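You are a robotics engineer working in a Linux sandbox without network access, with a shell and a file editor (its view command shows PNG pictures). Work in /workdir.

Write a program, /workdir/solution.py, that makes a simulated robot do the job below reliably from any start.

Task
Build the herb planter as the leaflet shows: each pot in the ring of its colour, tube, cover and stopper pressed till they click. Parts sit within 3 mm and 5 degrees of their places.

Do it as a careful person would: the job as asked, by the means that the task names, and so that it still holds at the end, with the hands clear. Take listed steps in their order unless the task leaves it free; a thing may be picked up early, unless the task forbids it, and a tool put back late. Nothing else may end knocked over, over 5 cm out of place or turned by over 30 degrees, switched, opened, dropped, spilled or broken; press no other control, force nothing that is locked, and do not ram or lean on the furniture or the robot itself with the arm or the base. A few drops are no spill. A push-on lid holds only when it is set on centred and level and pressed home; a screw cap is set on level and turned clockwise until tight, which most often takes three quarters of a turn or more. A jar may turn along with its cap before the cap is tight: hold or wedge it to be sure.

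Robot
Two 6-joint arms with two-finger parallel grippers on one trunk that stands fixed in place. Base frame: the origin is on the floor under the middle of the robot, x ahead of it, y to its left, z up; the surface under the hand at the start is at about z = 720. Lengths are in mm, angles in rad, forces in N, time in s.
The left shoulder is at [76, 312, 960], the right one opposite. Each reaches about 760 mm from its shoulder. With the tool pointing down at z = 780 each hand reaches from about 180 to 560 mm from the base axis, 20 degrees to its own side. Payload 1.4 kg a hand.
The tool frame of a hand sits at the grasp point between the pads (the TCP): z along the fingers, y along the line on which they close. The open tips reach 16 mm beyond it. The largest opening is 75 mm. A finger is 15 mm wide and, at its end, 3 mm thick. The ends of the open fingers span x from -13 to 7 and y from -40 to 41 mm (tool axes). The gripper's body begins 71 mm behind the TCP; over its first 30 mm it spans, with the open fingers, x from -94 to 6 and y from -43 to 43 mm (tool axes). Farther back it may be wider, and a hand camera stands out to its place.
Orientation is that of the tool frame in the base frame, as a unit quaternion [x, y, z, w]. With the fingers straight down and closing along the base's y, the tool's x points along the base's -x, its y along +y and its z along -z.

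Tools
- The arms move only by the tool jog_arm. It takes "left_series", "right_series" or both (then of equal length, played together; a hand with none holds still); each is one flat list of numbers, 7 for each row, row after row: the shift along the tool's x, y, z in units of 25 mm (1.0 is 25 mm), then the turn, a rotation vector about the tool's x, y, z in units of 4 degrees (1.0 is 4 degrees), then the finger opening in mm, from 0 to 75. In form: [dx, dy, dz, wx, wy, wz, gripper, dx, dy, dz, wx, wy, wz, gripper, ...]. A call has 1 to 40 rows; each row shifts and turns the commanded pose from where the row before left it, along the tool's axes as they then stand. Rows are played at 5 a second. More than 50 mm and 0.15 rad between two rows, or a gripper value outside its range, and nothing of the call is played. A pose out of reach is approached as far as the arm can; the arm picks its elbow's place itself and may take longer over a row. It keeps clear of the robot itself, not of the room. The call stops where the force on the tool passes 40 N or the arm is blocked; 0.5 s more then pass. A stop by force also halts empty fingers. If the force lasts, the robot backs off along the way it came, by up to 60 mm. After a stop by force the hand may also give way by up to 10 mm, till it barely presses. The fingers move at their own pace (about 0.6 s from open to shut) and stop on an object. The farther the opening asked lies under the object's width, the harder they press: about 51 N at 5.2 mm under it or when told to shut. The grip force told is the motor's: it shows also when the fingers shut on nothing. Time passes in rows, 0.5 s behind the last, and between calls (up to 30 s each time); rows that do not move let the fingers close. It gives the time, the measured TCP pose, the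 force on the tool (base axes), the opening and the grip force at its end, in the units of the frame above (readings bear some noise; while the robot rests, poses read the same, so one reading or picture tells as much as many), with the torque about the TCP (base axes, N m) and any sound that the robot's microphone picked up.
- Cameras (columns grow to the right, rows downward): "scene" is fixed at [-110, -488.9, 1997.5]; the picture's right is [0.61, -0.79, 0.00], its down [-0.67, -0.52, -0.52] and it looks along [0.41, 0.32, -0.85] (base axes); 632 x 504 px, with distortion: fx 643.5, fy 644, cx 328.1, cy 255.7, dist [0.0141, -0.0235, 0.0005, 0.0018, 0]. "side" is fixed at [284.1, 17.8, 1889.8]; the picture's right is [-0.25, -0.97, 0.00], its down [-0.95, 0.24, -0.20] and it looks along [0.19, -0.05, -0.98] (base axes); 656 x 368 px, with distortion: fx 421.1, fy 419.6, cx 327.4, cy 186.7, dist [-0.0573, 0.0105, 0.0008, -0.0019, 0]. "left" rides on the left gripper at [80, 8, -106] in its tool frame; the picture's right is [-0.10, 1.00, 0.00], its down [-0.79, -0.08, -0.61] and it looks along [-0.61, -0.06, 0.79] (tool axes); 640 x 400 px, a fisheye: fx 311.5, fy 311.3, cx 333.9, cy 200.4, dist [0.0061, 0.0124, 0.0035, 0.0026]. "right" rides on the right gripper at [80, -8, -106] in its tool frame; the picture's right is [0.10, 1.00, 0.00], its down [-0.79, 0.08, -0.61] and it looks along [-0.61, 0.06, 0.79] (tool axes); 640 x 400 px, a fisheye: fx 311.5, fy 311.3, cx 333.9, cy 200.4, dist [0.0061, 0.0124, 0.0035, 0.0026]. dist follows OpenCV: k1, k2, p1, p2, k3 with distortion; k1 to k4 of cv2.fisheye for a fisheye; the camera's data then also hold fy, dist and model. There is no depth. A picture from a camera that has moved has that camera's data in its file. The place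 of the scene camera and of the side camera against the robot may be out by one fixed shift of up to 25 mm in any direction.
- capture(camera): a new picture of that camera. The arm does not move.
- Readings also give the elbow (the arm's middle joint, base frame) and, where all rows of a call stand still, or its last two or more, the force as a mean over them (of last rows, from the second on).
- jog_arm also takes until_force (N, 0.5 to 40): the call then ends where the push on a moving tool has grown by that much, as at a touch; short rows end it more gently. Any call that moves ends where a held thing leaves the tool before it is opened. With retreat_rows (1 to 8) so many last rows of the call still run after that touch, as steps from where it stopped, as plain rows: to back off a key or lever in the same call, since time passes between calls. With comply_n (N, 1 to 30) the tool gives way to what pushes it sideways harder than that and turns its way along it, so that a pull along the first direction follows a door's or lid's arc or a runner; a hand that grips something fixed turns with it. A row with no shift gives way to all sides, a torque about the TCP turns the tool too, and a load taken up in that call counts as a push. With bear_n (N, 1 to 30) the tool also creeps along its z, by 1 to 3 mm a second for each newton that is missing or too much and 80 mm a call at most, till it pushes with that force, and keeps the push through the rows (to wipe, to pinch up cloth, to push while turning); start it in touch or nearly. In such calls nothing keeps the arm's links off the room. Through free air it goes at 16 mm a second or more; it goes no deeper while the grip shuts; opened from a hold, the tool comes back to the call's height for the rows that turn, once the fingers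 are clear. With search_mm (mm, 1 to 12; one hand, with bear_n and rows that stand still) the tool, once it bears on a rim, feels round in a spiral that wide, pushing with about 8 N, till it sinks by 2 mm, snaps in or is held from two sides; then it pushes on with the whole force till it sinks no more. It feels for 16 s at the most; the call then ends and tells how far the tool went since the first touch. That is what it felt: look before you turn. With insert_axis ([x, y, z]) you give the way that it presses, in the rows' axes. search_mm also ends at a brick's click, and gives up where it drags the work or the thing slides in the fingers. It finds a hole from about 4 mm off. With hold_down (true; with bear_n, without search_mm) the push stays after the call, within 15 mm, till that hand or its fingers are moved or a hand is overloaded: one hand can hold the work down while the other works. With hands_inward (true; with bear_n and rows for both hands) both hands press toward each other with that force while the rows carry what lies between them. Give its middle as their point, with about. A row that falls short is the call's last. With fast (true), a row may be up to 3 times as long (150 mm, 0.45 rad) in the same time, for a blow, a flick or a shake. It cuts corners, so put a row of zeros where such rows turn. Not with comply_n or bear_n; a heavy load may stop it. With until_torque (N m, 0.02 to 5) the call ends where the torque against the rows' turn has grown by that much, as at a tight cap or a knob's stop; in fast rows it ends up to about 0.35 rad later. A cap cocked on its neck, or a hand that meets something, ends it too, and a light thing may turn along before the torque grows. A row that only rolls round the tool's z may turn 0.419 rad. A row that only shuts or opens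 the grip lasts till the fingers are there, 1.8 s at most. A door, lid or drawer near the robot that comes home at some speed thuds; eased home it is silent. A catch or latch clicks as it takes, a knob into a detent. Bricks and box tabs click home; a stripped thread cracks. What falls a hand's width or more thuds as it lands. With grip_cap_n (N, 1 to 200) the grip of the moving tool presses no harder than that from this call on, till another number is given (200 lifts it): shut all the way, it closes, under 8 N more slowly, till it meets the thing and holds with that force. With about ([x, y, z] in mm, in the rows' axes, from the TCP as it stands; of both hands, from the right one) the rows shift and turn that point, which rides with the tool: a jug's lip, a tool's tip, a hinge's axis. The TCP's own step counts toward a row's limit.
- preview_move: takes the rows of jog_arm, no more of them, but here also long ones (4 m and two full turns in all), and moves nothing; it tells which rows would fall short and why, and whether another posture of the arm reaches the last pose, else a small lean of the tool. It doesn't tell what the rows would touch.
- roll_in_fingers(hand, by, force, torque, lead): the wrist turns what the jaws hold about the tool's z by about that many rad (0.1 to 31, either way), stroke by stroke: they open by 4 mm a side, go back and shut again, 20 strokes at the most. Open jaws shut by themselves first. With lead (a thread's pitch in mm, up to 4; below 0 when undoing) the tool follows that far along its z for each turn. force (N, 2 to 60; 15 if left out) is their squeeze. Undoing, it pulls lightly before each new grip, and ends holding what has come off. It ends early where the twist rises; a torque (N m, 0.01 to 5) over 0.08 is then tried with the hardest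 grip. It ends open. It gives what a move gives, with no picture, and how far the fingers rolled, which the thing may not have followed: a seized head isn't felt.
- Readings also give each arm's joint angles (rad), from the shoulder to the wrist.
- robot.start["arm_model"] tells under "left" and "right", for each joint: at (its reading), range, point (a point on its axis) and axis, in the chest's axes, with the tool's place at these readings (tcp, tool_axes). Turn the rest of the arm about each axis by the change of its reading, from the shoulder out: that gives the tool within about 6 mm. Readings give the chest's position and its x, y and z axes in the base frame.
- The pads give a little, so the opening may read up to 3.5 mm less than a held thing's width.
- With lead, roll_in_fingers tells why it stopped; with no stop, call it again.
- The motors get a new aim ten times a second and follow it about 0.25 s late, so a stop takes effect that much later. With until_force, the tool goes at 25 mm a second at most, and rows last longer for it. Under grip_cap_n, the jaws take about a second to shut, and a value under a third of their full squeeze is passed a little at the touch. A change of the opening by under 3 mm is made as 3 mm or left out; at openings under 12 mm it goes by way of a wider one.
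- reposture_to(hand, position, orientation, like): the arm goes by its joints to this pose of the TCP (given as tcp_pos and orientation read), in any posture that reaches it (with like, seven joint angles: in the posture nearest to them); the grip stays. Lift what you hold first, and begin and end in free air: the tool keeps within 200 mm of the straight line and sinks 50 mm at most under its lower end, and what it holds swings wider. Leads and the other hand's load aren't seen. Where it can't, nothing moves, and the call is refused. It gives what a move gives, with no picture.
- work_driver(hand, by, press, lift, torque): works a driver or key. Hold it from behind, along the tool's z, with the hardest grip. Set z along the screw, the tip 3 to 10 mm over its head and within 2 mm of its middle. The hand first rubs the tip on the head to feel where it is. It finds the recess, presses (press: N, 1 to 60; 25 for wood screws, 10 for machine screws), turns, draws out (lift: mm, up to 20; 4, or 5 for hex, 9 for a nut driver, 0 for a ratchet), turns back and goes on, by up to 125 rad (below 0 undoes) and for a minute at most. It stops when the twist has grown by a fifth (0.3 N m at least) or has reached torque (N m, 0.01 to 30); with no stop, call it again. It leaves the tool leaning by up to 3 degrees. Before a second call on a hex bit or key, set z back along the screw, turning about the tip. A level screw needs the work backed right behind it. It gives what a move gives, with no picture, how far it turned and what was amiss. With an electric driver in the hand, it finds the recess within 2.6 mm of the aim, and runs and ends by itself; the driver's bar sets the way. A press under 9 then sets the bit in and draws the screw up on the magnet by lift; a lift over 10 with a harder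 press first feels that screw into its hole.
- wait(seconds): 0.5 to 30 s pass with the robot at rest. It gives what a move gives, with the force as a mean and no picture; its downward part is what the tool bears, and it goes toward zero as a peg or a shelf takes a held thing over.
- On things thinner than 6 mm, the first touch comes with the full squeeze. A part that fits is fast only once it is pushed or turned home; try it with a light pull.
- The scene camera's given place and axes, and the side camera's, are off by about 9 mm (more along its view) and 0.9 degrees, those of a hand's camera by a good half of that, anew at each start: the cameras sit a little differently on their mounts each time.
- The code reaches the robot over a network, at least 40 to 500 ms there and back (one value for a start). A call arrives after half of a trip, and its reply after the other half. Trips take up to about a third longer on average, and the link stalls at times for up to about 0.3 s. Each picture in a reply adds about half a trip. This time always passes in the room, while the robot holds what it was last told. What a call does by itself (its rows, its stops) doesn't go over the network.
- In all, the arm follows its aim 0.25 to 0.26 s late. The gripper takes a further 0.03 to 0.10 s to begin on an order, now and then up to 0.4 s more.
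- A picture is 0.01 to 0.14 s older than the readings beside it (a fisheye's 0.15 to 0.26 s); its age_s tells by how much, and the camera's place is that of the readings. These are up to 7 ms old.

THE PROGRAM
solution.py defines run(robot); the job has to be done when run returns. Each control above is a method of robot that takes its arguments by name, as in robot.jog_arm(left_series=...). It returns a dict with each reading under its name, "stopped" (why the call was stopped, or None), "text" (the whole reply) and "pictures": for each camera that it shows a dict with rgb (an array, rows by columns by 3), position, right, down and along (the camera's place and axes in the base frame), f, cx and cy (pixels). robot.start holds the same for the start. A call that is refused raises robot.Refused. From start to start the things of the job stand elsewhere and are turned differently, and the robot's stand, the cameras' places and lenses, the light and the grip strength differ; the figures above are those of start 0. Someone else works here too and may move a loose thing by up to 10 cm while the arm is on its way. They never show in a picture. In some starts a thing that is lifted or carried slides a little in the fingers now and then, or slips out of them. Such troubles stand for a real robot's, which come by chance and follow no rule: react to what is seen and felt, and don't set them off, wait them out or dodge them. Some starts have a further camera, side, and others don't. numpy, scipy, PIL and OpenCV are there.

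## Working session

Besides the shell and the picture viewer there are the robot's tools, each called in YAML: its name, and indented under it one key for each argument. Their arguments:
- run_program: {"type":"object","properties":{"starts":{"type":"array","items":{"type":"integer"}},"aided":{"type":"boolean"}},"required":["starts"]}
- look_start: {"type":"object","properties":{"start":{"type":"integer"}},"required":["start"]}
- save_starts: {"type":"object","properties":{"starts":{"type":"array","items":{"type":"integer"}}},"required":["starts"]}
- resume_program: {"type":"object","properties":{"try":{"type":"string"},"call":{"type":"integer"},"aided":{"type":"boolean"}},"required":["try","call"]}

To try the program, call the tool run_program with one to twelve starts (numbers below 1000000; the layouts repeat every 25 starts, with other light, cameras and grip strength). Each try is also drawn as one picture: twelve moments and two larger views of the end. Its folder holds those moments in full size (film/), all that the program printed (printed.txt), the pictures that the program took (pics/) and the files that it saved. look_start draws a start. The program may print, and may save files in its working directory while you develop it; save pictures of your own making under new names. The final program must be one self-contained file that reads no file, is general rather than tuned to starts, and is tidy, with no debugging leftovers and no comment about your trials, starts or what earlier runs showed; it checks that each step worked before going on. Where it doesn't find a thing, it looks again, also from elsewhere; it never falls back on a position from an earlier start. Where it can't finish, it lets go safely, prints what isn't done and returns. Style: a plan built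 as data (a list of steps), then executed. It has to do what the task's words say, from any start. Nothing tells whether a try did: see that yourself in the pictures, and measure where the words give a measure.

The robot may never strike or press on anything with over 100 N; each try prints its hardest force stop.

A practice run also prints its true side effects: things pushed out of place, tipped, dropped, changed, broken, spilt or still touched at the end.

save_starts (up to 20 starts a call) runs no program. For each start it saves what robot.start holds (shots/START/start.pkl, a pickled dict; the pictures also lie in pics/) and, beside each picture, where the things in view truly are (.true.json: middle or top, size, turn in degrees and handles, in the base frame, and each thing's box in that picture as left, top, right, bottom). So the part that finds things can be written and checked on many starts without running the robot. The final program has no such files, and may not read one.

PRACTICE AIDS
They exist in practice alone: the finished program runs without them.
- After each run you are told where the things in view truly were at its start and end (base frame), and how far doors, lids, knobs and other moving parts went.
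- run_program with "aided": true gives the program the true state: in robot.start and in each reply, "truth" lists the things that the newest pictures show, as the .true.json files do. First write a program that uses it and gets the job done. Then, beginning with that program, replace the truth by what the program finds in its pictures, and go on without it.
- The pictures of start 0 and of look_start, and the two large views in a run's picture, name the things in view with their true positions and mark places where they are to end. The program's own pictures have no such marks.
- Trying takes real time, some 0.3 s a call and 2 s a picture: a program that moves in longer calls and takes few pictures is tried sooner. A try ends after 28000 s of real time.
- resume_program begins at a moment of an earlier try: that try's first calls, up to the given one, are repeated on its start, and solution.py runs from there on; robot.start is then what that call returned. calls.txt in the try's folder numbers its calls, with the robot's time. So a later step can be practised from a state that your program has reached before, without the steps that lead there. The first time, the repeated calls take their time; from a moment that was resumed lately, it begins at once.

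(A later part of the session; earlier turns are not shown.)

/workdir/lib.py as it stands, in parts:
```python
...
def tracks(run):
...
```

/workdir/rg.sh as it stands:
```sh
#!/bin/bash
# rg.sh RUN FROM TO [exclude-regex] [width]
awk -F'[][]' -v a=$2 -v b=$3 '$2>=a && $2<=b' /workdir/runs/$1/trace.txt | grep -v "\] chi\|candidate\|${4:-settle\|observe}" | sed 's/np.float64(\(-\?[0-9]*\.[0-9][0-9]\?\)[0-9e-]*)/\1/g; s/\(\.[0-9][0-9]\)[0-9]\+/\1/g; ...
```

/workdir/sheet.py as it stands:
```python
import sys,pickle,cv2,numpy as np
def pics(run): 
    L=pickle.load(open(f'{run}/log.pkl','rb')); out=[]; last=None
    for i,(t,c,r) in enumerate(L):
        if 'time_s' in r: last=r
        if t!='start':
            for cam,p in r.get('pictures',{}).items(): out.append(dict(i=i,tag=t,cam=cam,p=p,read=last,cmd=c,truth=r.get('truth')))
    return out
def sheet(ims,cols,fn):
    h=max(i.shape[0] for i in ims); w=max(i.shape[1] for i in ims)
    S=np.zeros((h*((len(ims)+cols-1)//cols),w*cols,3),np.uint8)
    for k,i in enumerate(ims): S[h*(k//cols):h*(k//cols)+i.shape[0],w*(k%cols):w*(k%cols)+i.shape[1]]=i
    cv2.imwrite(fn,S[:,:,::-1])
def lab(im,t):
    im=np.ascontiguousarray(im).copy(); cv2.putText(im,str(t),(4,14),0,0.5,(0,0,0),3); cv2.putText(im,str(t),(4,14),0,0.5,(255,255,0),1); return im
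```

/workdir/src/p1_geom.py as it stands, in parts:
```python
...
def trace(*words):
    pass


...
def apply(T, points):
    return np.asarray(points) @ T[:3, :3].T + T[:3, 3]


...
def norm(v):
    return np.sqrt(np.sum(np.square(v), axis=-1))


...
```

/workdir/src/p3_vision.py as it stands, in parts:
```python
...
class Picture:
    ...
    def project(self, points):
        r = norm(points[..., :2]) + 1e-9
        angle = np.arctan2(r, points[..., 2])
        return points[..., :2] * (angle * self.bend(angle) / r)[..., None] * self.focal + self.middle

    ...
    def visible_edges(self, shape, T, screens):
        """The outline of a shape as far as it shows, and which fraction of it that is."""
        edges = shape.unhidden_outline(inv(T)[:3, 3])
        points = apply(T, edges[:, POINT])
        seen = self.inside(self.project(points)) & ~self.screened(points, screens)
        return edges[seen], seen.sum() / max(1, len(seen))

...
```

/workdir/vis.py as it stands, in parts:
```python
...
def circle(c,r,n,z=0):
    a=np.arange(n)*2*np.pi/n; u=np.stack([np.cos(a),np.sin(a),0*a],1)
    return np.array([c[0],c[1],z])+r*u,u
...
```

```bash
cd /workdir; export OMP_NUM_THREADS=1; bash rg.sh 027_start14 82 201 settle 170 | grep -v "observe.*planter.*deck" | head -50; bash rg.sh 027_start14 240 346 observe 150 | grep -v "in hand" | head -60
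```

```text
[82] observe right {'planter': 0.93, 'tube': 0.98, 'stopper': 0.86}
[82] DONE draw the planter near
[86] observe right {'deck': 0.95, 'planter': 0.96, 'float': 0.96, 'cover': 0.93, 'tube': 0.92}
[90] observe right {'deck': 0.91, 'cover': 0.77}
[90] fetch deck right -0.72 18 [ -0.99 -0.1 0.12 -0.09 0.99 0.03 -0.12 0.02 -0.99 271.01 -409.19 750.77]
[94] observe right {'deck': 0.86, 'planter': 0.94, 'cover': 0.82}
[97] observe right {'deck': 0.86, 'planter': 0.95, 'cover': 0.84}
[104] descent [-0.69 0.3 -1.07]
[105] observe right {'deck': 0.94, 'planter': 0.96, 'cover': 0.86}
[105] take miss deck [ 0.33 0.52 -0.97] 22 room 4.3
[106] gripped 19.9 55.1
[109] observe right {'deck': 0.94, 'planter': 0.92}
[109] in hand deck 0.94 [-0.06 0.07 1.01 -0. -0. 0. ]
[109] TROUBLE lay the deck into the planter the right arm has no clear path 
[110] TROUBLE lay the deck into the planter the right arm has no clear path 
[112] TROUBLE lay the deck into the planter the right arm has no clear path 
[114] TROUBLE lay the deck into the planter the right arm has no clear path 
[116] TROUBLE lay the deck into the planter the right arm has no clear path 
[122] observe right {'deck': 0.94, 'float': 0.91, 'tube': 0.96}
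[122] in hand deck 0.94 [-0.05 0.69 -1.72 -0.12 -0. 0. ]
[132] observe right {'deck': 0.95, 'float': 0.92, 'tube': 0.94}
[136] observe right {'deck': 0.93, 'planter': 0.98, 'cover': 0.94}
[136] fetch deck right -0.45 18 [ -0. -1. 0. -1. 0. 0.01 -0.01 -0. -1. 299.24 -353.71 750.68]
[140] observe right {'deck': 0.94, 'float': 0.85, 'tube': 0.91}
[143] observe right {'deck': 0.96, 'float': 0.87, 'tube': 0.92}
[148] descent [-0.77 -0.75 -0.14]
[149] observe right {'deck': 0.96, 'float': 0.92, 'tube': 0.89}
[149] take miss deck [-0.37 -0.63 0.16] 22 room 4.2
[150] gripped 19.9 55.3
[153] observe right {'deck': 0.96, 'float': 0.93, 'tube': 0.98}
[153] in hand deck 0.96 [ 0. 0.41 -0.04 0. 0. 0. ]
[153] TROUBLE lay the deck into the planter the right arm has no clear path 
[158] in hand deck 0.96 [ 0.02 0.38 -0.07 0. 0. 0. ]
[159] lookers 2
[162] in hand deck 0.96 [ 0.04 0.37 -0.08 0. 0. 0. ]
[169] dipped [-6.61 -8.06 16.75 -7.22 -8.42 8.18 -6.76 -7.34 8.61 -7.36 -7.7 0.04]
[175] in hand deck 0.98 [ 0.04 0.37 0.02 -0.02 -0.02 -0. ]
[176] level [-6.33 -5.91 10.92 -6.11 -6. 6.71 -6.33 -6.46 9.86 -6.11 -6.55 5.65] [2.2, 0.2, 14.8]
[179] in hand deck 0.97 [-0.03 0.38 0.02 -0.02 -0.02 -0. ]
[184] dipped [ 6.47 -5.8 9.67 6.53 -6.09 1.95 6.37 -5.44 16.37 6.44 -5.73 8.65]
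[190] in hand deck 0.96 [-0.05 0.37 0.19 -0.02 -0.02 -0. ]
[191] level [-2.54 0.02 0.33 -2.35 0.02 0.68 -2.54 -0.41 1.71 -2.36 -0.41 2.05] [3.9, 2.2, 7.7]
[194] in hand deck 0.97 [-0.07 0.38 0.21 -0.02 -0.02 0. ]
[195] before release deck [2.66 2.27 0.44]
[201] released deck [2.46 2.48 0.34] T:deck [404.0, -32.0, 803.0] y-91 t0 T:planter [403.0, -33.0, 755.0] y-91 t0
[201] DONE lay the deck into the planter
[245] settle left [-0. 0.1 0.06 0.25 0.06 0.11] [0.15 0.19 0.19]
[249] peck stopper 0 bias 0.0 [-1.7 -1.99 -2.4 ] [ 0.25 -0.69 -0.79] 1.3 [0.4, -1.3, 6.8]
[253] further [ 0.72 -0.49 0.59] [3.0, -2.2, 4.5]
[256] settle left [-0.04 -0.23 0.04 -0.56 0.04 -0.01] [ 0.01 -0.13 0.12]
[260] peck stopper 1 bias 0.0 [ 0.6 1.42 -3.67] [ 1.11 3.05 -1.9 ] 0.7 [-0.2, -0.9, 4.1]
[263] settle left [-0.03 0.06 0.62 -0.3 -0.16 -0.14] [-0.06 -0.59 0.28]
[267] peck stopper 2 bias -1.5 [-3.04 -2.16 -3.06] [-2.4 -0.11 -0.71] 0.9 [1.0, -1.4, 5.7]
[270] settle left [-0.04 0.07 -0.49 0.65 0.24 0.15] [0.6 0.25 0.42]
[274] peck stopper 3 bias -0.7 [-1.86 -2.53 -2.33] [-1.18 -0.89 -0.48] 0.1 [0.0, 0.3, 5.7]
[278] further [ 1.23 -0.71 0.14] [0.0, 0.2, 8.1]
[281] settle left [ 0.02 -0.05 0.09 -0.12 -0.11 0.1 ] [-0.04 -0.24 0.19]
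[285] peck stopper 4 bias 0.0 [-2.02 -2.78 -2.54] [-0.79 -0.92 -0.67] 0.2 [1.0, -0.9, 6.6]
[289] further [ 0.89 -0.69 0.48] [-2.8, 0.9, 7.0]
[292] settle left [ 0.13 -0.22 0.41 -0.09 -0.22 -0.35] [0.71 0.14 0.48]
[296] peck stopper 5 bias 0.6 [-0.52 0.57 -4.62] [-0.08 2.51 -2.76] 0.7 [-0.3, -1.2, -0.5]
[299] settle left [-0.02 0.19 -0.22 -0.03 0.15 -0.03] [0.6 0.21 0.39]
[303] peck stopper 6 bias -0.0 [-2.94 -2.59 -2.47] [-1.87 -0.77 -0.51] 0.1 [0.5, -1.1, 4.8]
[307] further [ 1.77 -0.64 0.41] [-0.2, -0.5, 9.4]
[310] settle left [-0.13 0.1 0.14 -0.07 0.11 0.13] [-0.13 -0.42 0.29]
[314] peck stopper 7 bias 0.5 [-0.85 -2.35 -2.05] [ 0.11 -1.3 -0.82] 0.5 [0.4, -1.9, 6.0]
[318] further [ 1.29 -0.82 0.39] [1.6, -1.8, 9.7]
[321] settle left [ 0.16 -0.05 0.16 -0.2 -0.05 -0.1 ] [0.76 0.7 0.2 ]
[323] settle left [ 0.28 -0.17 -0.25 0.2 -0.28 -0.33] [0.95 0.75 0.26]
[325] settle left [-0.24 -0.17 -0.25 0.2 -0.05 0.07] [-0.8 -1.54 0.39]
[327] settle left [ 0.16 -0.17 -0.36 0.38 -0.17 -0.04] [0.67 0.3 0.43]
[331] peck stopper 8 bias 1.1 [-1.01 0.62 -5.49] [-0.01 2.34 -4.36] 0.5 [0.2, 0.0, 1.3]
[335] further [ 1.46 -8.7 0.44] [-0.7, -0.4, 3.3]
[337] home stopper 0 [1.04 0.5 0.36] [0.1, 0.3, 4.0]
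[339] home stopper 6 [ 1.73 -1.59 0.29] [-0.4, -0.5, 9.5]
[340] heard/stopped snap None
[341] TROUBLE press the stopper in the left arm was stopped on its way 
[342] before release stopper [1.03 0.49 0.54]
[346] DONE press the stopper in
```

```bash
cd /workdir; export OMP_NUM_THREADS=1; bash rg.sh 027_start14 228 300 settle 150 | grep  "observe\|lookers\|in hand" | head -30; cat > pz.py <<'E'
# pz.py RUN NAME FROM TO : zoom on a body with the filter's final estimate of it and of the deck
from lib import *
import sys
run,name,a,b=sys.argv[1],sys.argv[2],int(sys.argv[3]),int(sys.argv[4]); host=(sys.argv[5:] or ['deck'])[0]
TT=[t for t in tracks(run) if a<=t['n']<=b]; ims=[]
for t in TT:
    if t['name']==name:
        pic,T,sh=t.pic,t['T'],t['shape']; size=380
        c=apply(T,sh.centre*.5); uv=pic.project(c); r=max(20,2.2*min(25,sh.radius)*311/norm(c)); k=size/2/r
        M=np.array([[k,0,size/2-k*uv[0]],[0,k,size/2-k*uv[1]]])
        im=cv2.warpAffine(np.clip(255*(pic.rgb/255)**.7,0,255).astype(np.uint8),M,(size,size),flags=cv2.INTER_CUBIC)
        for u,col in [(t,(0,255,0))]+[(o,(255,0,0)) for o in TT if o['n']==t['n'] and o['name']==host]:
            e,_=pic.visible_edges(u['shape'],u['T'],u['scr'])
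            if len(e):
                for x,y in pic.trace(u['T'],e)[0]@M[:,:2].T+M[:,2]: cv2.circle(im,(int(x*8),int(y*8)),8,col,-1,cv2.LINE_AA,3)
        ims.append(lab(im,'%d %s q%s'%(t['n'],t['arm'],t['q'] and round(float(t['q']),2))))
sheet(ims[:15],5,'v/a.jpg')
E
python pz.py 027_start14 stopper 240 300
```

```text
[229] observe left {'stopper': 0.9}
[234] observe left {'stopper': 0.88, 'deck': 0.96, 'orange pot': 0.83}
[234] in hand stopper 0.87 [ 0.71 -0.36 0.36 -0.01 -0.02 0. ]
[238] observe left {'deck': 0.91, 'stopper': 0.77, 'orange pot': 0.64}
[238] in hand stopper 0.76 [ 0.86 -0.27 0.79 -0.01 -0.02 -0. ]
[239] lookers 2
[242] observe left {'deck': 0.92, 'stopper': 0.89, 'orange pot': 0.66}
[242] in hand stopper 0.88 [ 1.3 -0.19 -0.62 -0.01 -0.03 0. ]
[243] observe right {'deck': 0.97, 'stopper': 0.76, 'purple pot': 0.7}
[248] observe left {'deck': None, 'stopper': 0.88, 'orange pot': 0.61}
[248] in hand stopper 0.88 [ 0.41 -0.08 0.32 -0. -0.01 0. ]
[249] observe right {'deck': 0.96, 'stopper': 0.88, 'purple pot': 0.7}
[252] observe left {'deck': None, 'stopper': 0.84, 'orange pot': 0.61}
[252] in hand stopper 0.83 [ 0.13 -0.03 0.37 -0. 0. 0. ]
[253] observe right {'deck': 0.95, 'stopper': 0.92, 'purple pot': 0.76}
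[259] observe left {'deck': None, 'stopper': 0.82, 'orange pot': 0.63}
[259] in hand stopper 0.82 [-0.05 0.06 0.37 0. 0.02 0. ]
[260] observe right {'deck': 0.96, 'stopper': 0.89, 'purple pot': 0.78}
[266] observe left {'deck': None, 'stopper': 0.82, 'orange pot': 0.66}
[266] in hand stopper 0.81 [-0.03 0.1 0.58 0.01 0.01 0. ]
[267] observe right {'deck': 0.97, 'stopper': 0.83, 'purple pot': 0.76}
[273] observe left {'deck': None, 'stopper': 0.9, 'orange pot': 0.64}
[273] in hand stopper 0.89 [-0.05 0.14 0.67 0.01 0.01 0. ]
[274] observe right {'deck': 0.96, 'stopper': 0.9, 'purple pot': 0.71}
[277] observe left {'deck': None, 'stopper': 0.87, 'orange pot': 0.63}
[277] in hand stopper 0.87 [ 0.03 0.17 0.61 0.01 0.01 -0. ]
[278] observe right {'deck': 0.94, 'stopper': 0.9, 'purple pot': 0.69}
[284] observe left {'deck': None, 'stopper': 0.88, 'orange pot': 0.62}
[284] in hand stopper 0.87 [0.07 0.19 0.63 0.02 0. 0. ]
[285] observe right {'deck': 0.96, 'stopper': 0.9, 'purple pot': 0.66}
```

View /workdir/v/a.jpg

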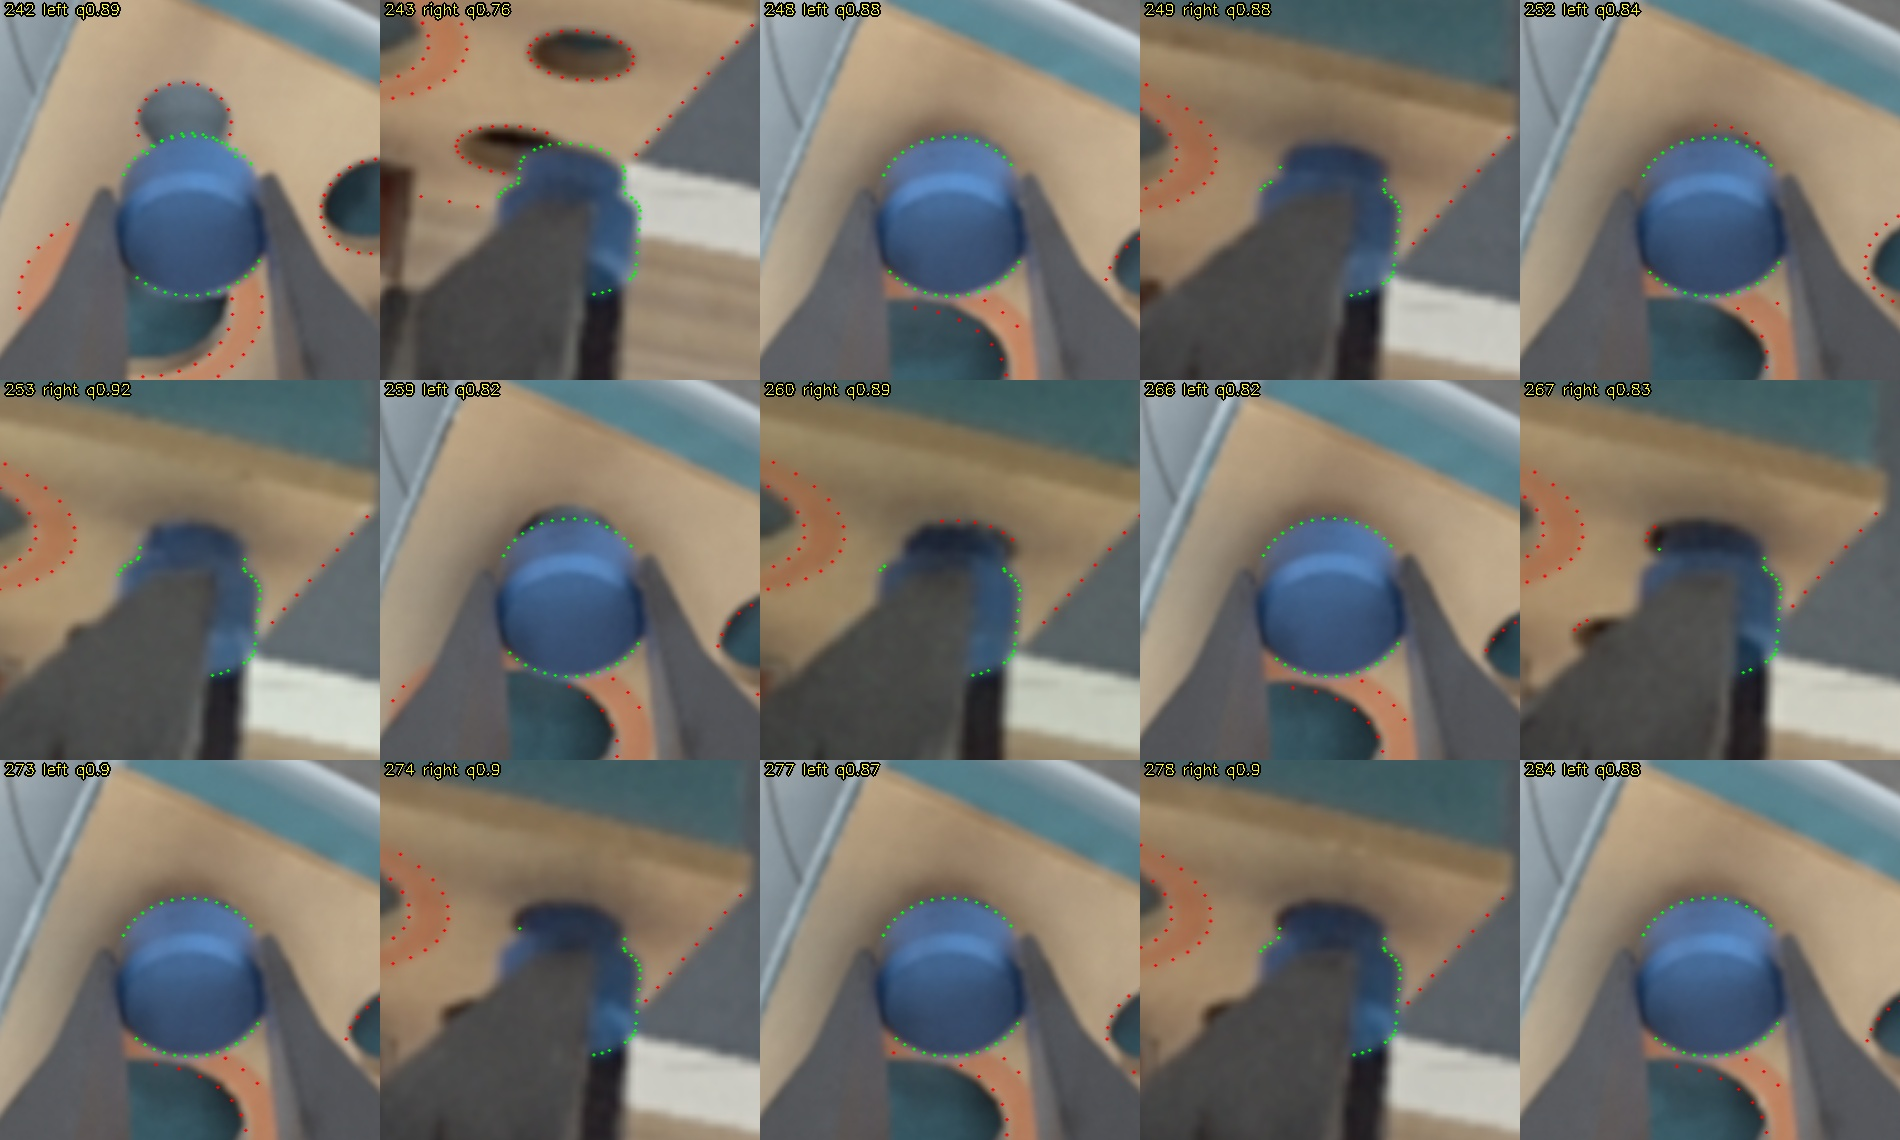

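```bash
cd /workdir; ls; wc -l src/*; cat build.py ed.py
```

```text
__pycache__
b1.py
b2.py
b3.py
b4.py
b5.py
b6.py
ba1.py
ba2.py
ba3.py
ba4.py
ba5.py
body.pkl
body2.pkl
build.py
cal.pkl
col.py
cq.py
cups.pkl
d1.py
d2.py
dbg1.py
det.py
dev.py
ed.py
fing.pkl
fing.py
fl.py
gv.py
k0.py
k1.py
kin.py
lf.py
lib.py
maps.py
pf.py
pics
plan_all.py
plan_near.py
prof.py
pv.py
pz.py
rec.py
rg.sh
rs.py
runs
sh.py
sheet.py
shots
sm.py
sn.py
sn2.py
solution.py
src
src_022
src_025
src_v1
st.py
start0
t1.py
t2.py
t3.py
t4.py
t5.py
t6.py
t7.py
t_job.py
t_press.py
t_probe.py
t_probe2.py
t_s1.py
t_s2.py
t_show.py
t_survey.py
tab.py
th.py
tr.sh
tv.py
v
vis.py
   185 src/p1_geom.py
   278 src/p2_shapes.py
   180 src/p3_vision.py
   355 src/p4_scene.py
   160 src/p5_arm.py
   241 src/p6_plan.py
   299 src/p7_hands.py
   540 src/p8_job.py
    43 src/p9_run.py
  2281 total
import sys,glob
s=''.join(open(f).read() for f in sorted(glob.glob('/workdir/src/p*.py')))
for extra in sys.argv[1:]: s+='\n'+open('/workdir/'+extra).read()
open('/workdir/solution.py','w').write(s.rstrip('\n')+'\n')
def sub(f,a,b):
    f='/workdir/src/'+[n for n in __import__('os').listdir('/workdir/src') if n.startswith(f)][0]
    s=open(f).read(); assert s.count(a)==1,(f,s.count(a),a); open(f,'w').write(s.replace(a,b))
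def between(f,a,b,new):
    f='/workdir/src/'+[n for n in __import__('os').listdir('/workdir/src') if n.startswith(f)][0]
    s=open(f).read(); i=s.index(a); j=s.index(b,i+1) if b else len(s); open(f,'w').write(s[:i]+new+s[j:])
```

```bash
cd /workdir; cat src/p1*
```

```text
"""Build the herb planter of the leaflet with two soft arms and their hand cameras.

Lengths are in mm and angles in rad, unless a name says degrees.  A pose is a 4x4 matrix, a twist is
(shift, rotation vector).  PLAN at the end of the file lists the steps; run() executes them.
"""
import copy
import itertools
from collections import namedtuple
from functools import cached_property

import cv2
import numpy as np
from scipy.spatial import ConvexHull
from scipy.spatial.transform import Rotation

# ----------------------------------------------------------------------------------------------- geometry

DEG = np.pi / 180
X, Y, Z = np.eye(3)
DOWN = np.diag([-1.0, 1.0, -1.0, 1.0])
TABLE = 720.0


def trace(*words):
    pass


def rot(v):
    return cv2.Rodrigues(np.asarray(v, float).reshape(3))[0]


def pose(p=(0, 0, 0), R=None):
    T = np.eye(4)
    T[:3, 3] = p
    if R is not None:
        T[:3, :3] = R
    return T


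def shift(x=0.0, y=0.0, z=0.0):
    return pose((x, y, z))


def turn(axis, angle):
    return pose(R=rot(axis * angle))


def inv(T):
    return pose(-T[:3, :3].T @ T[:3, 3], T[:3, :3].T)


def apply(T, points):
    return np.asarray(points) @ T[:3, :3].T + T[:3, 3]


def carry(poses, points):
    """Points that ride on each of a stack of poses."""
    return np.einsum("nij,kj->nki", poses[:, :3, :3], points) + poses[:, None, :3, 3]


def norm(v):
    return np.sqrt(np.sum(np.square(v), axis=-1))


def unit(v):
    return np.asarray(v) / (norm(v)[..., None] + 1e-12)


def twist(x):
    return pose(x[:3], rot(x[3:]))


def untwist(T):
    return np.r_[T[:3, 3], Rotation.from_matrix(T[:3, :3]).as_rotvec()]


def adjoint(T):
    """Matrix that takes a twist given in the frame T into the frame that T is given in."""
    A = np.zeros((6, 6))
    A[:3, :3] = A[3:, 3:] = T[:3, :3]
    A[:3, 3:] = np.cross(T[:3, 3], T[:3, :3].T).T
    return A


def spread(mm, degrees, frame=None):
    """Covariance of a twist, from standard deviations along and about the axes of a frame."""
    C = np.diag(np.r_[np.ones(3) * mm, np.ones(3) * degrees * DEG] ** 2)
    return C if frame is None else adjoint(frame) @ C @ adjoint(frame).T


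def angle_between(a, b):
    return float(np.arccos(np.clip(unit(a) @ unit(b), -1, 1)))


def wrap(angle):
    return (angle + np.pi) % (2 * np.pi) - np.pi


def yaw_of(T):
    return float(np.arctan2(T[1, 0], T[0, 0]))


def levelled(T, height):
    return pose((*T[:2, 3], height), rot(Z * yaw_of(T)))


def spun_like(T, model):
    """The pose T, spun about its own z till it is nearest to a model pose."""
    R = T[:3, :3].T @ model[:3, :3]
    return T @ turn(Z, np.arctan2(R[1, 0] - R[0, 1], R[0, 0] + R[1, 1]))


def ramp(x, low, high):
    return np.clip((x - low) / (high - low), 0, 1)


def tool_pose(point, heading, lean):
    """Tool at a point, its fingers leaning from straight down toward a heading."""
    return pose(point) @ turn(Z, heading) @ turn(Y, -lean) @ DOWN


# --------------------------------------------------------------------------------------------- kinematics

SIDE = {"left": 1, "right": -1}
LINKS = (((60, 300, 960), Z), ((20, 0, 0), Y), ((0, 0, 264), Y), ((245, 0, 60), Y), ((0, 0, -74), X), ((0, 0, 0), Z))
FLANGE = shift(-44, 0, -166.3) @ DOWN
JOINT_LOW = np.array([-2.0, -1.535, 0.035 - np.pi / 2, -1.535 - np.pi / 2, -1.535, -2.059])
JOINT_HIGH = np.array([2.0, 2.059, 3.054 - np.pi / 2, 1.535 - np.pi / 2, 1.535, 2.059])


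def joints_from_reading(side, q):
    return np.array([-side * q[0], q[1], q[3] - np.pi / 2, q[4] - np.pi / 2, side * (q[5] - np.pi / 2), side * q[6]])


def reading_from_joints(side, q):
    return [-side * q[0], q[1], 0.0, q[2] + np.pi / 2, q[3] + np.pi / 2, side * q[4] + np.pi / 2, side * q[5]]


def link_frames(side, q):
    T, frames = np.eye(4), []
    for ((x, y, z), axis), angle in zip(LINKS, q):
        T = T @ pose((x, y * side, z), rot(axis * angle))
        frames.append(T)
    return frames


def forward(side, q):
    return link_frames(side, q)[-1] @ FLANGE


def joint_twists(side, q):
    """Base-frame twist of each joint, one to a column."""
    frames = link_frames(side, q)
    axes = np.array([T[:3, :3] @ axis for T, (_, axis) in zip(frames, LINKS)])
    return np.vstack([np.cross([T[:3, 3] for T in frames], axes).T, axes.T])


def inverse(side, T):
    """Joint angles for a tool pose or a stack of them; NaN where the arm is too short."""
    R = T[..., :3, :3]
    wrist = T[..., :3, 3] - 166.3 * R[..., 2] - 44 * R[..., 0] - [60, 300 * side, 960]
    base = np.arctan2(wrist[..., 1], wrist[..., 0])
    c, s = np.cos(base)[..., None], np.sin(base)[..., None]
    radial, across = c * R[..., 0, :] + s * R[..., 1, :], c * R[..., 1, :] - s * R[..., 0, :]
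    pitch = np.arctan2(-radial[..., 2], -R[..., 2, 2])
    r = norm(wrist[..., :2]) - 20 + 74 * np.sin(pitch)
    z = wrist[..., 2] + 74 * np.cos(pitch)
    upper, lower, span = 264, np.hypot(245, 60), np.hypot(r, z)
    span = np.where((span > 120) & (span < upper + lower - 1), span, np.nan)
    shoulder = np.arctan2(r, z) - np.arccos((upper**2 + span**2 - lower**2) / (2 * upper * span))
    elbow = np.pi - np.arccos((upper**2 + lower**2 - span**2) / (2 * upper * lower)) - np.arctan2(245, 60)
    return np.stack([base, shoulder, elbow, pitch - shoulder - elbow, np.arcsin(np.clip(across[..., 2], -1, 1)),
                     np.arctan2(-across[..., 0], across[..., 1])], -1)


def stretch(q):
    """From 0 to 1, how near an arm is to its full length, where it follows its commands badly."""
    return ramp(-np.nan_to_num(q[..., 2]), 0.5, 1.3)


def joint_margin(q):
    """Angle left to the nearest joint limit; negative for a pose out of reach."""
    return np.nan_to_num(np.minimum(q - JOINT_LOW, JOINT_HIGH - q).min(-1), nan=-1.0)
```

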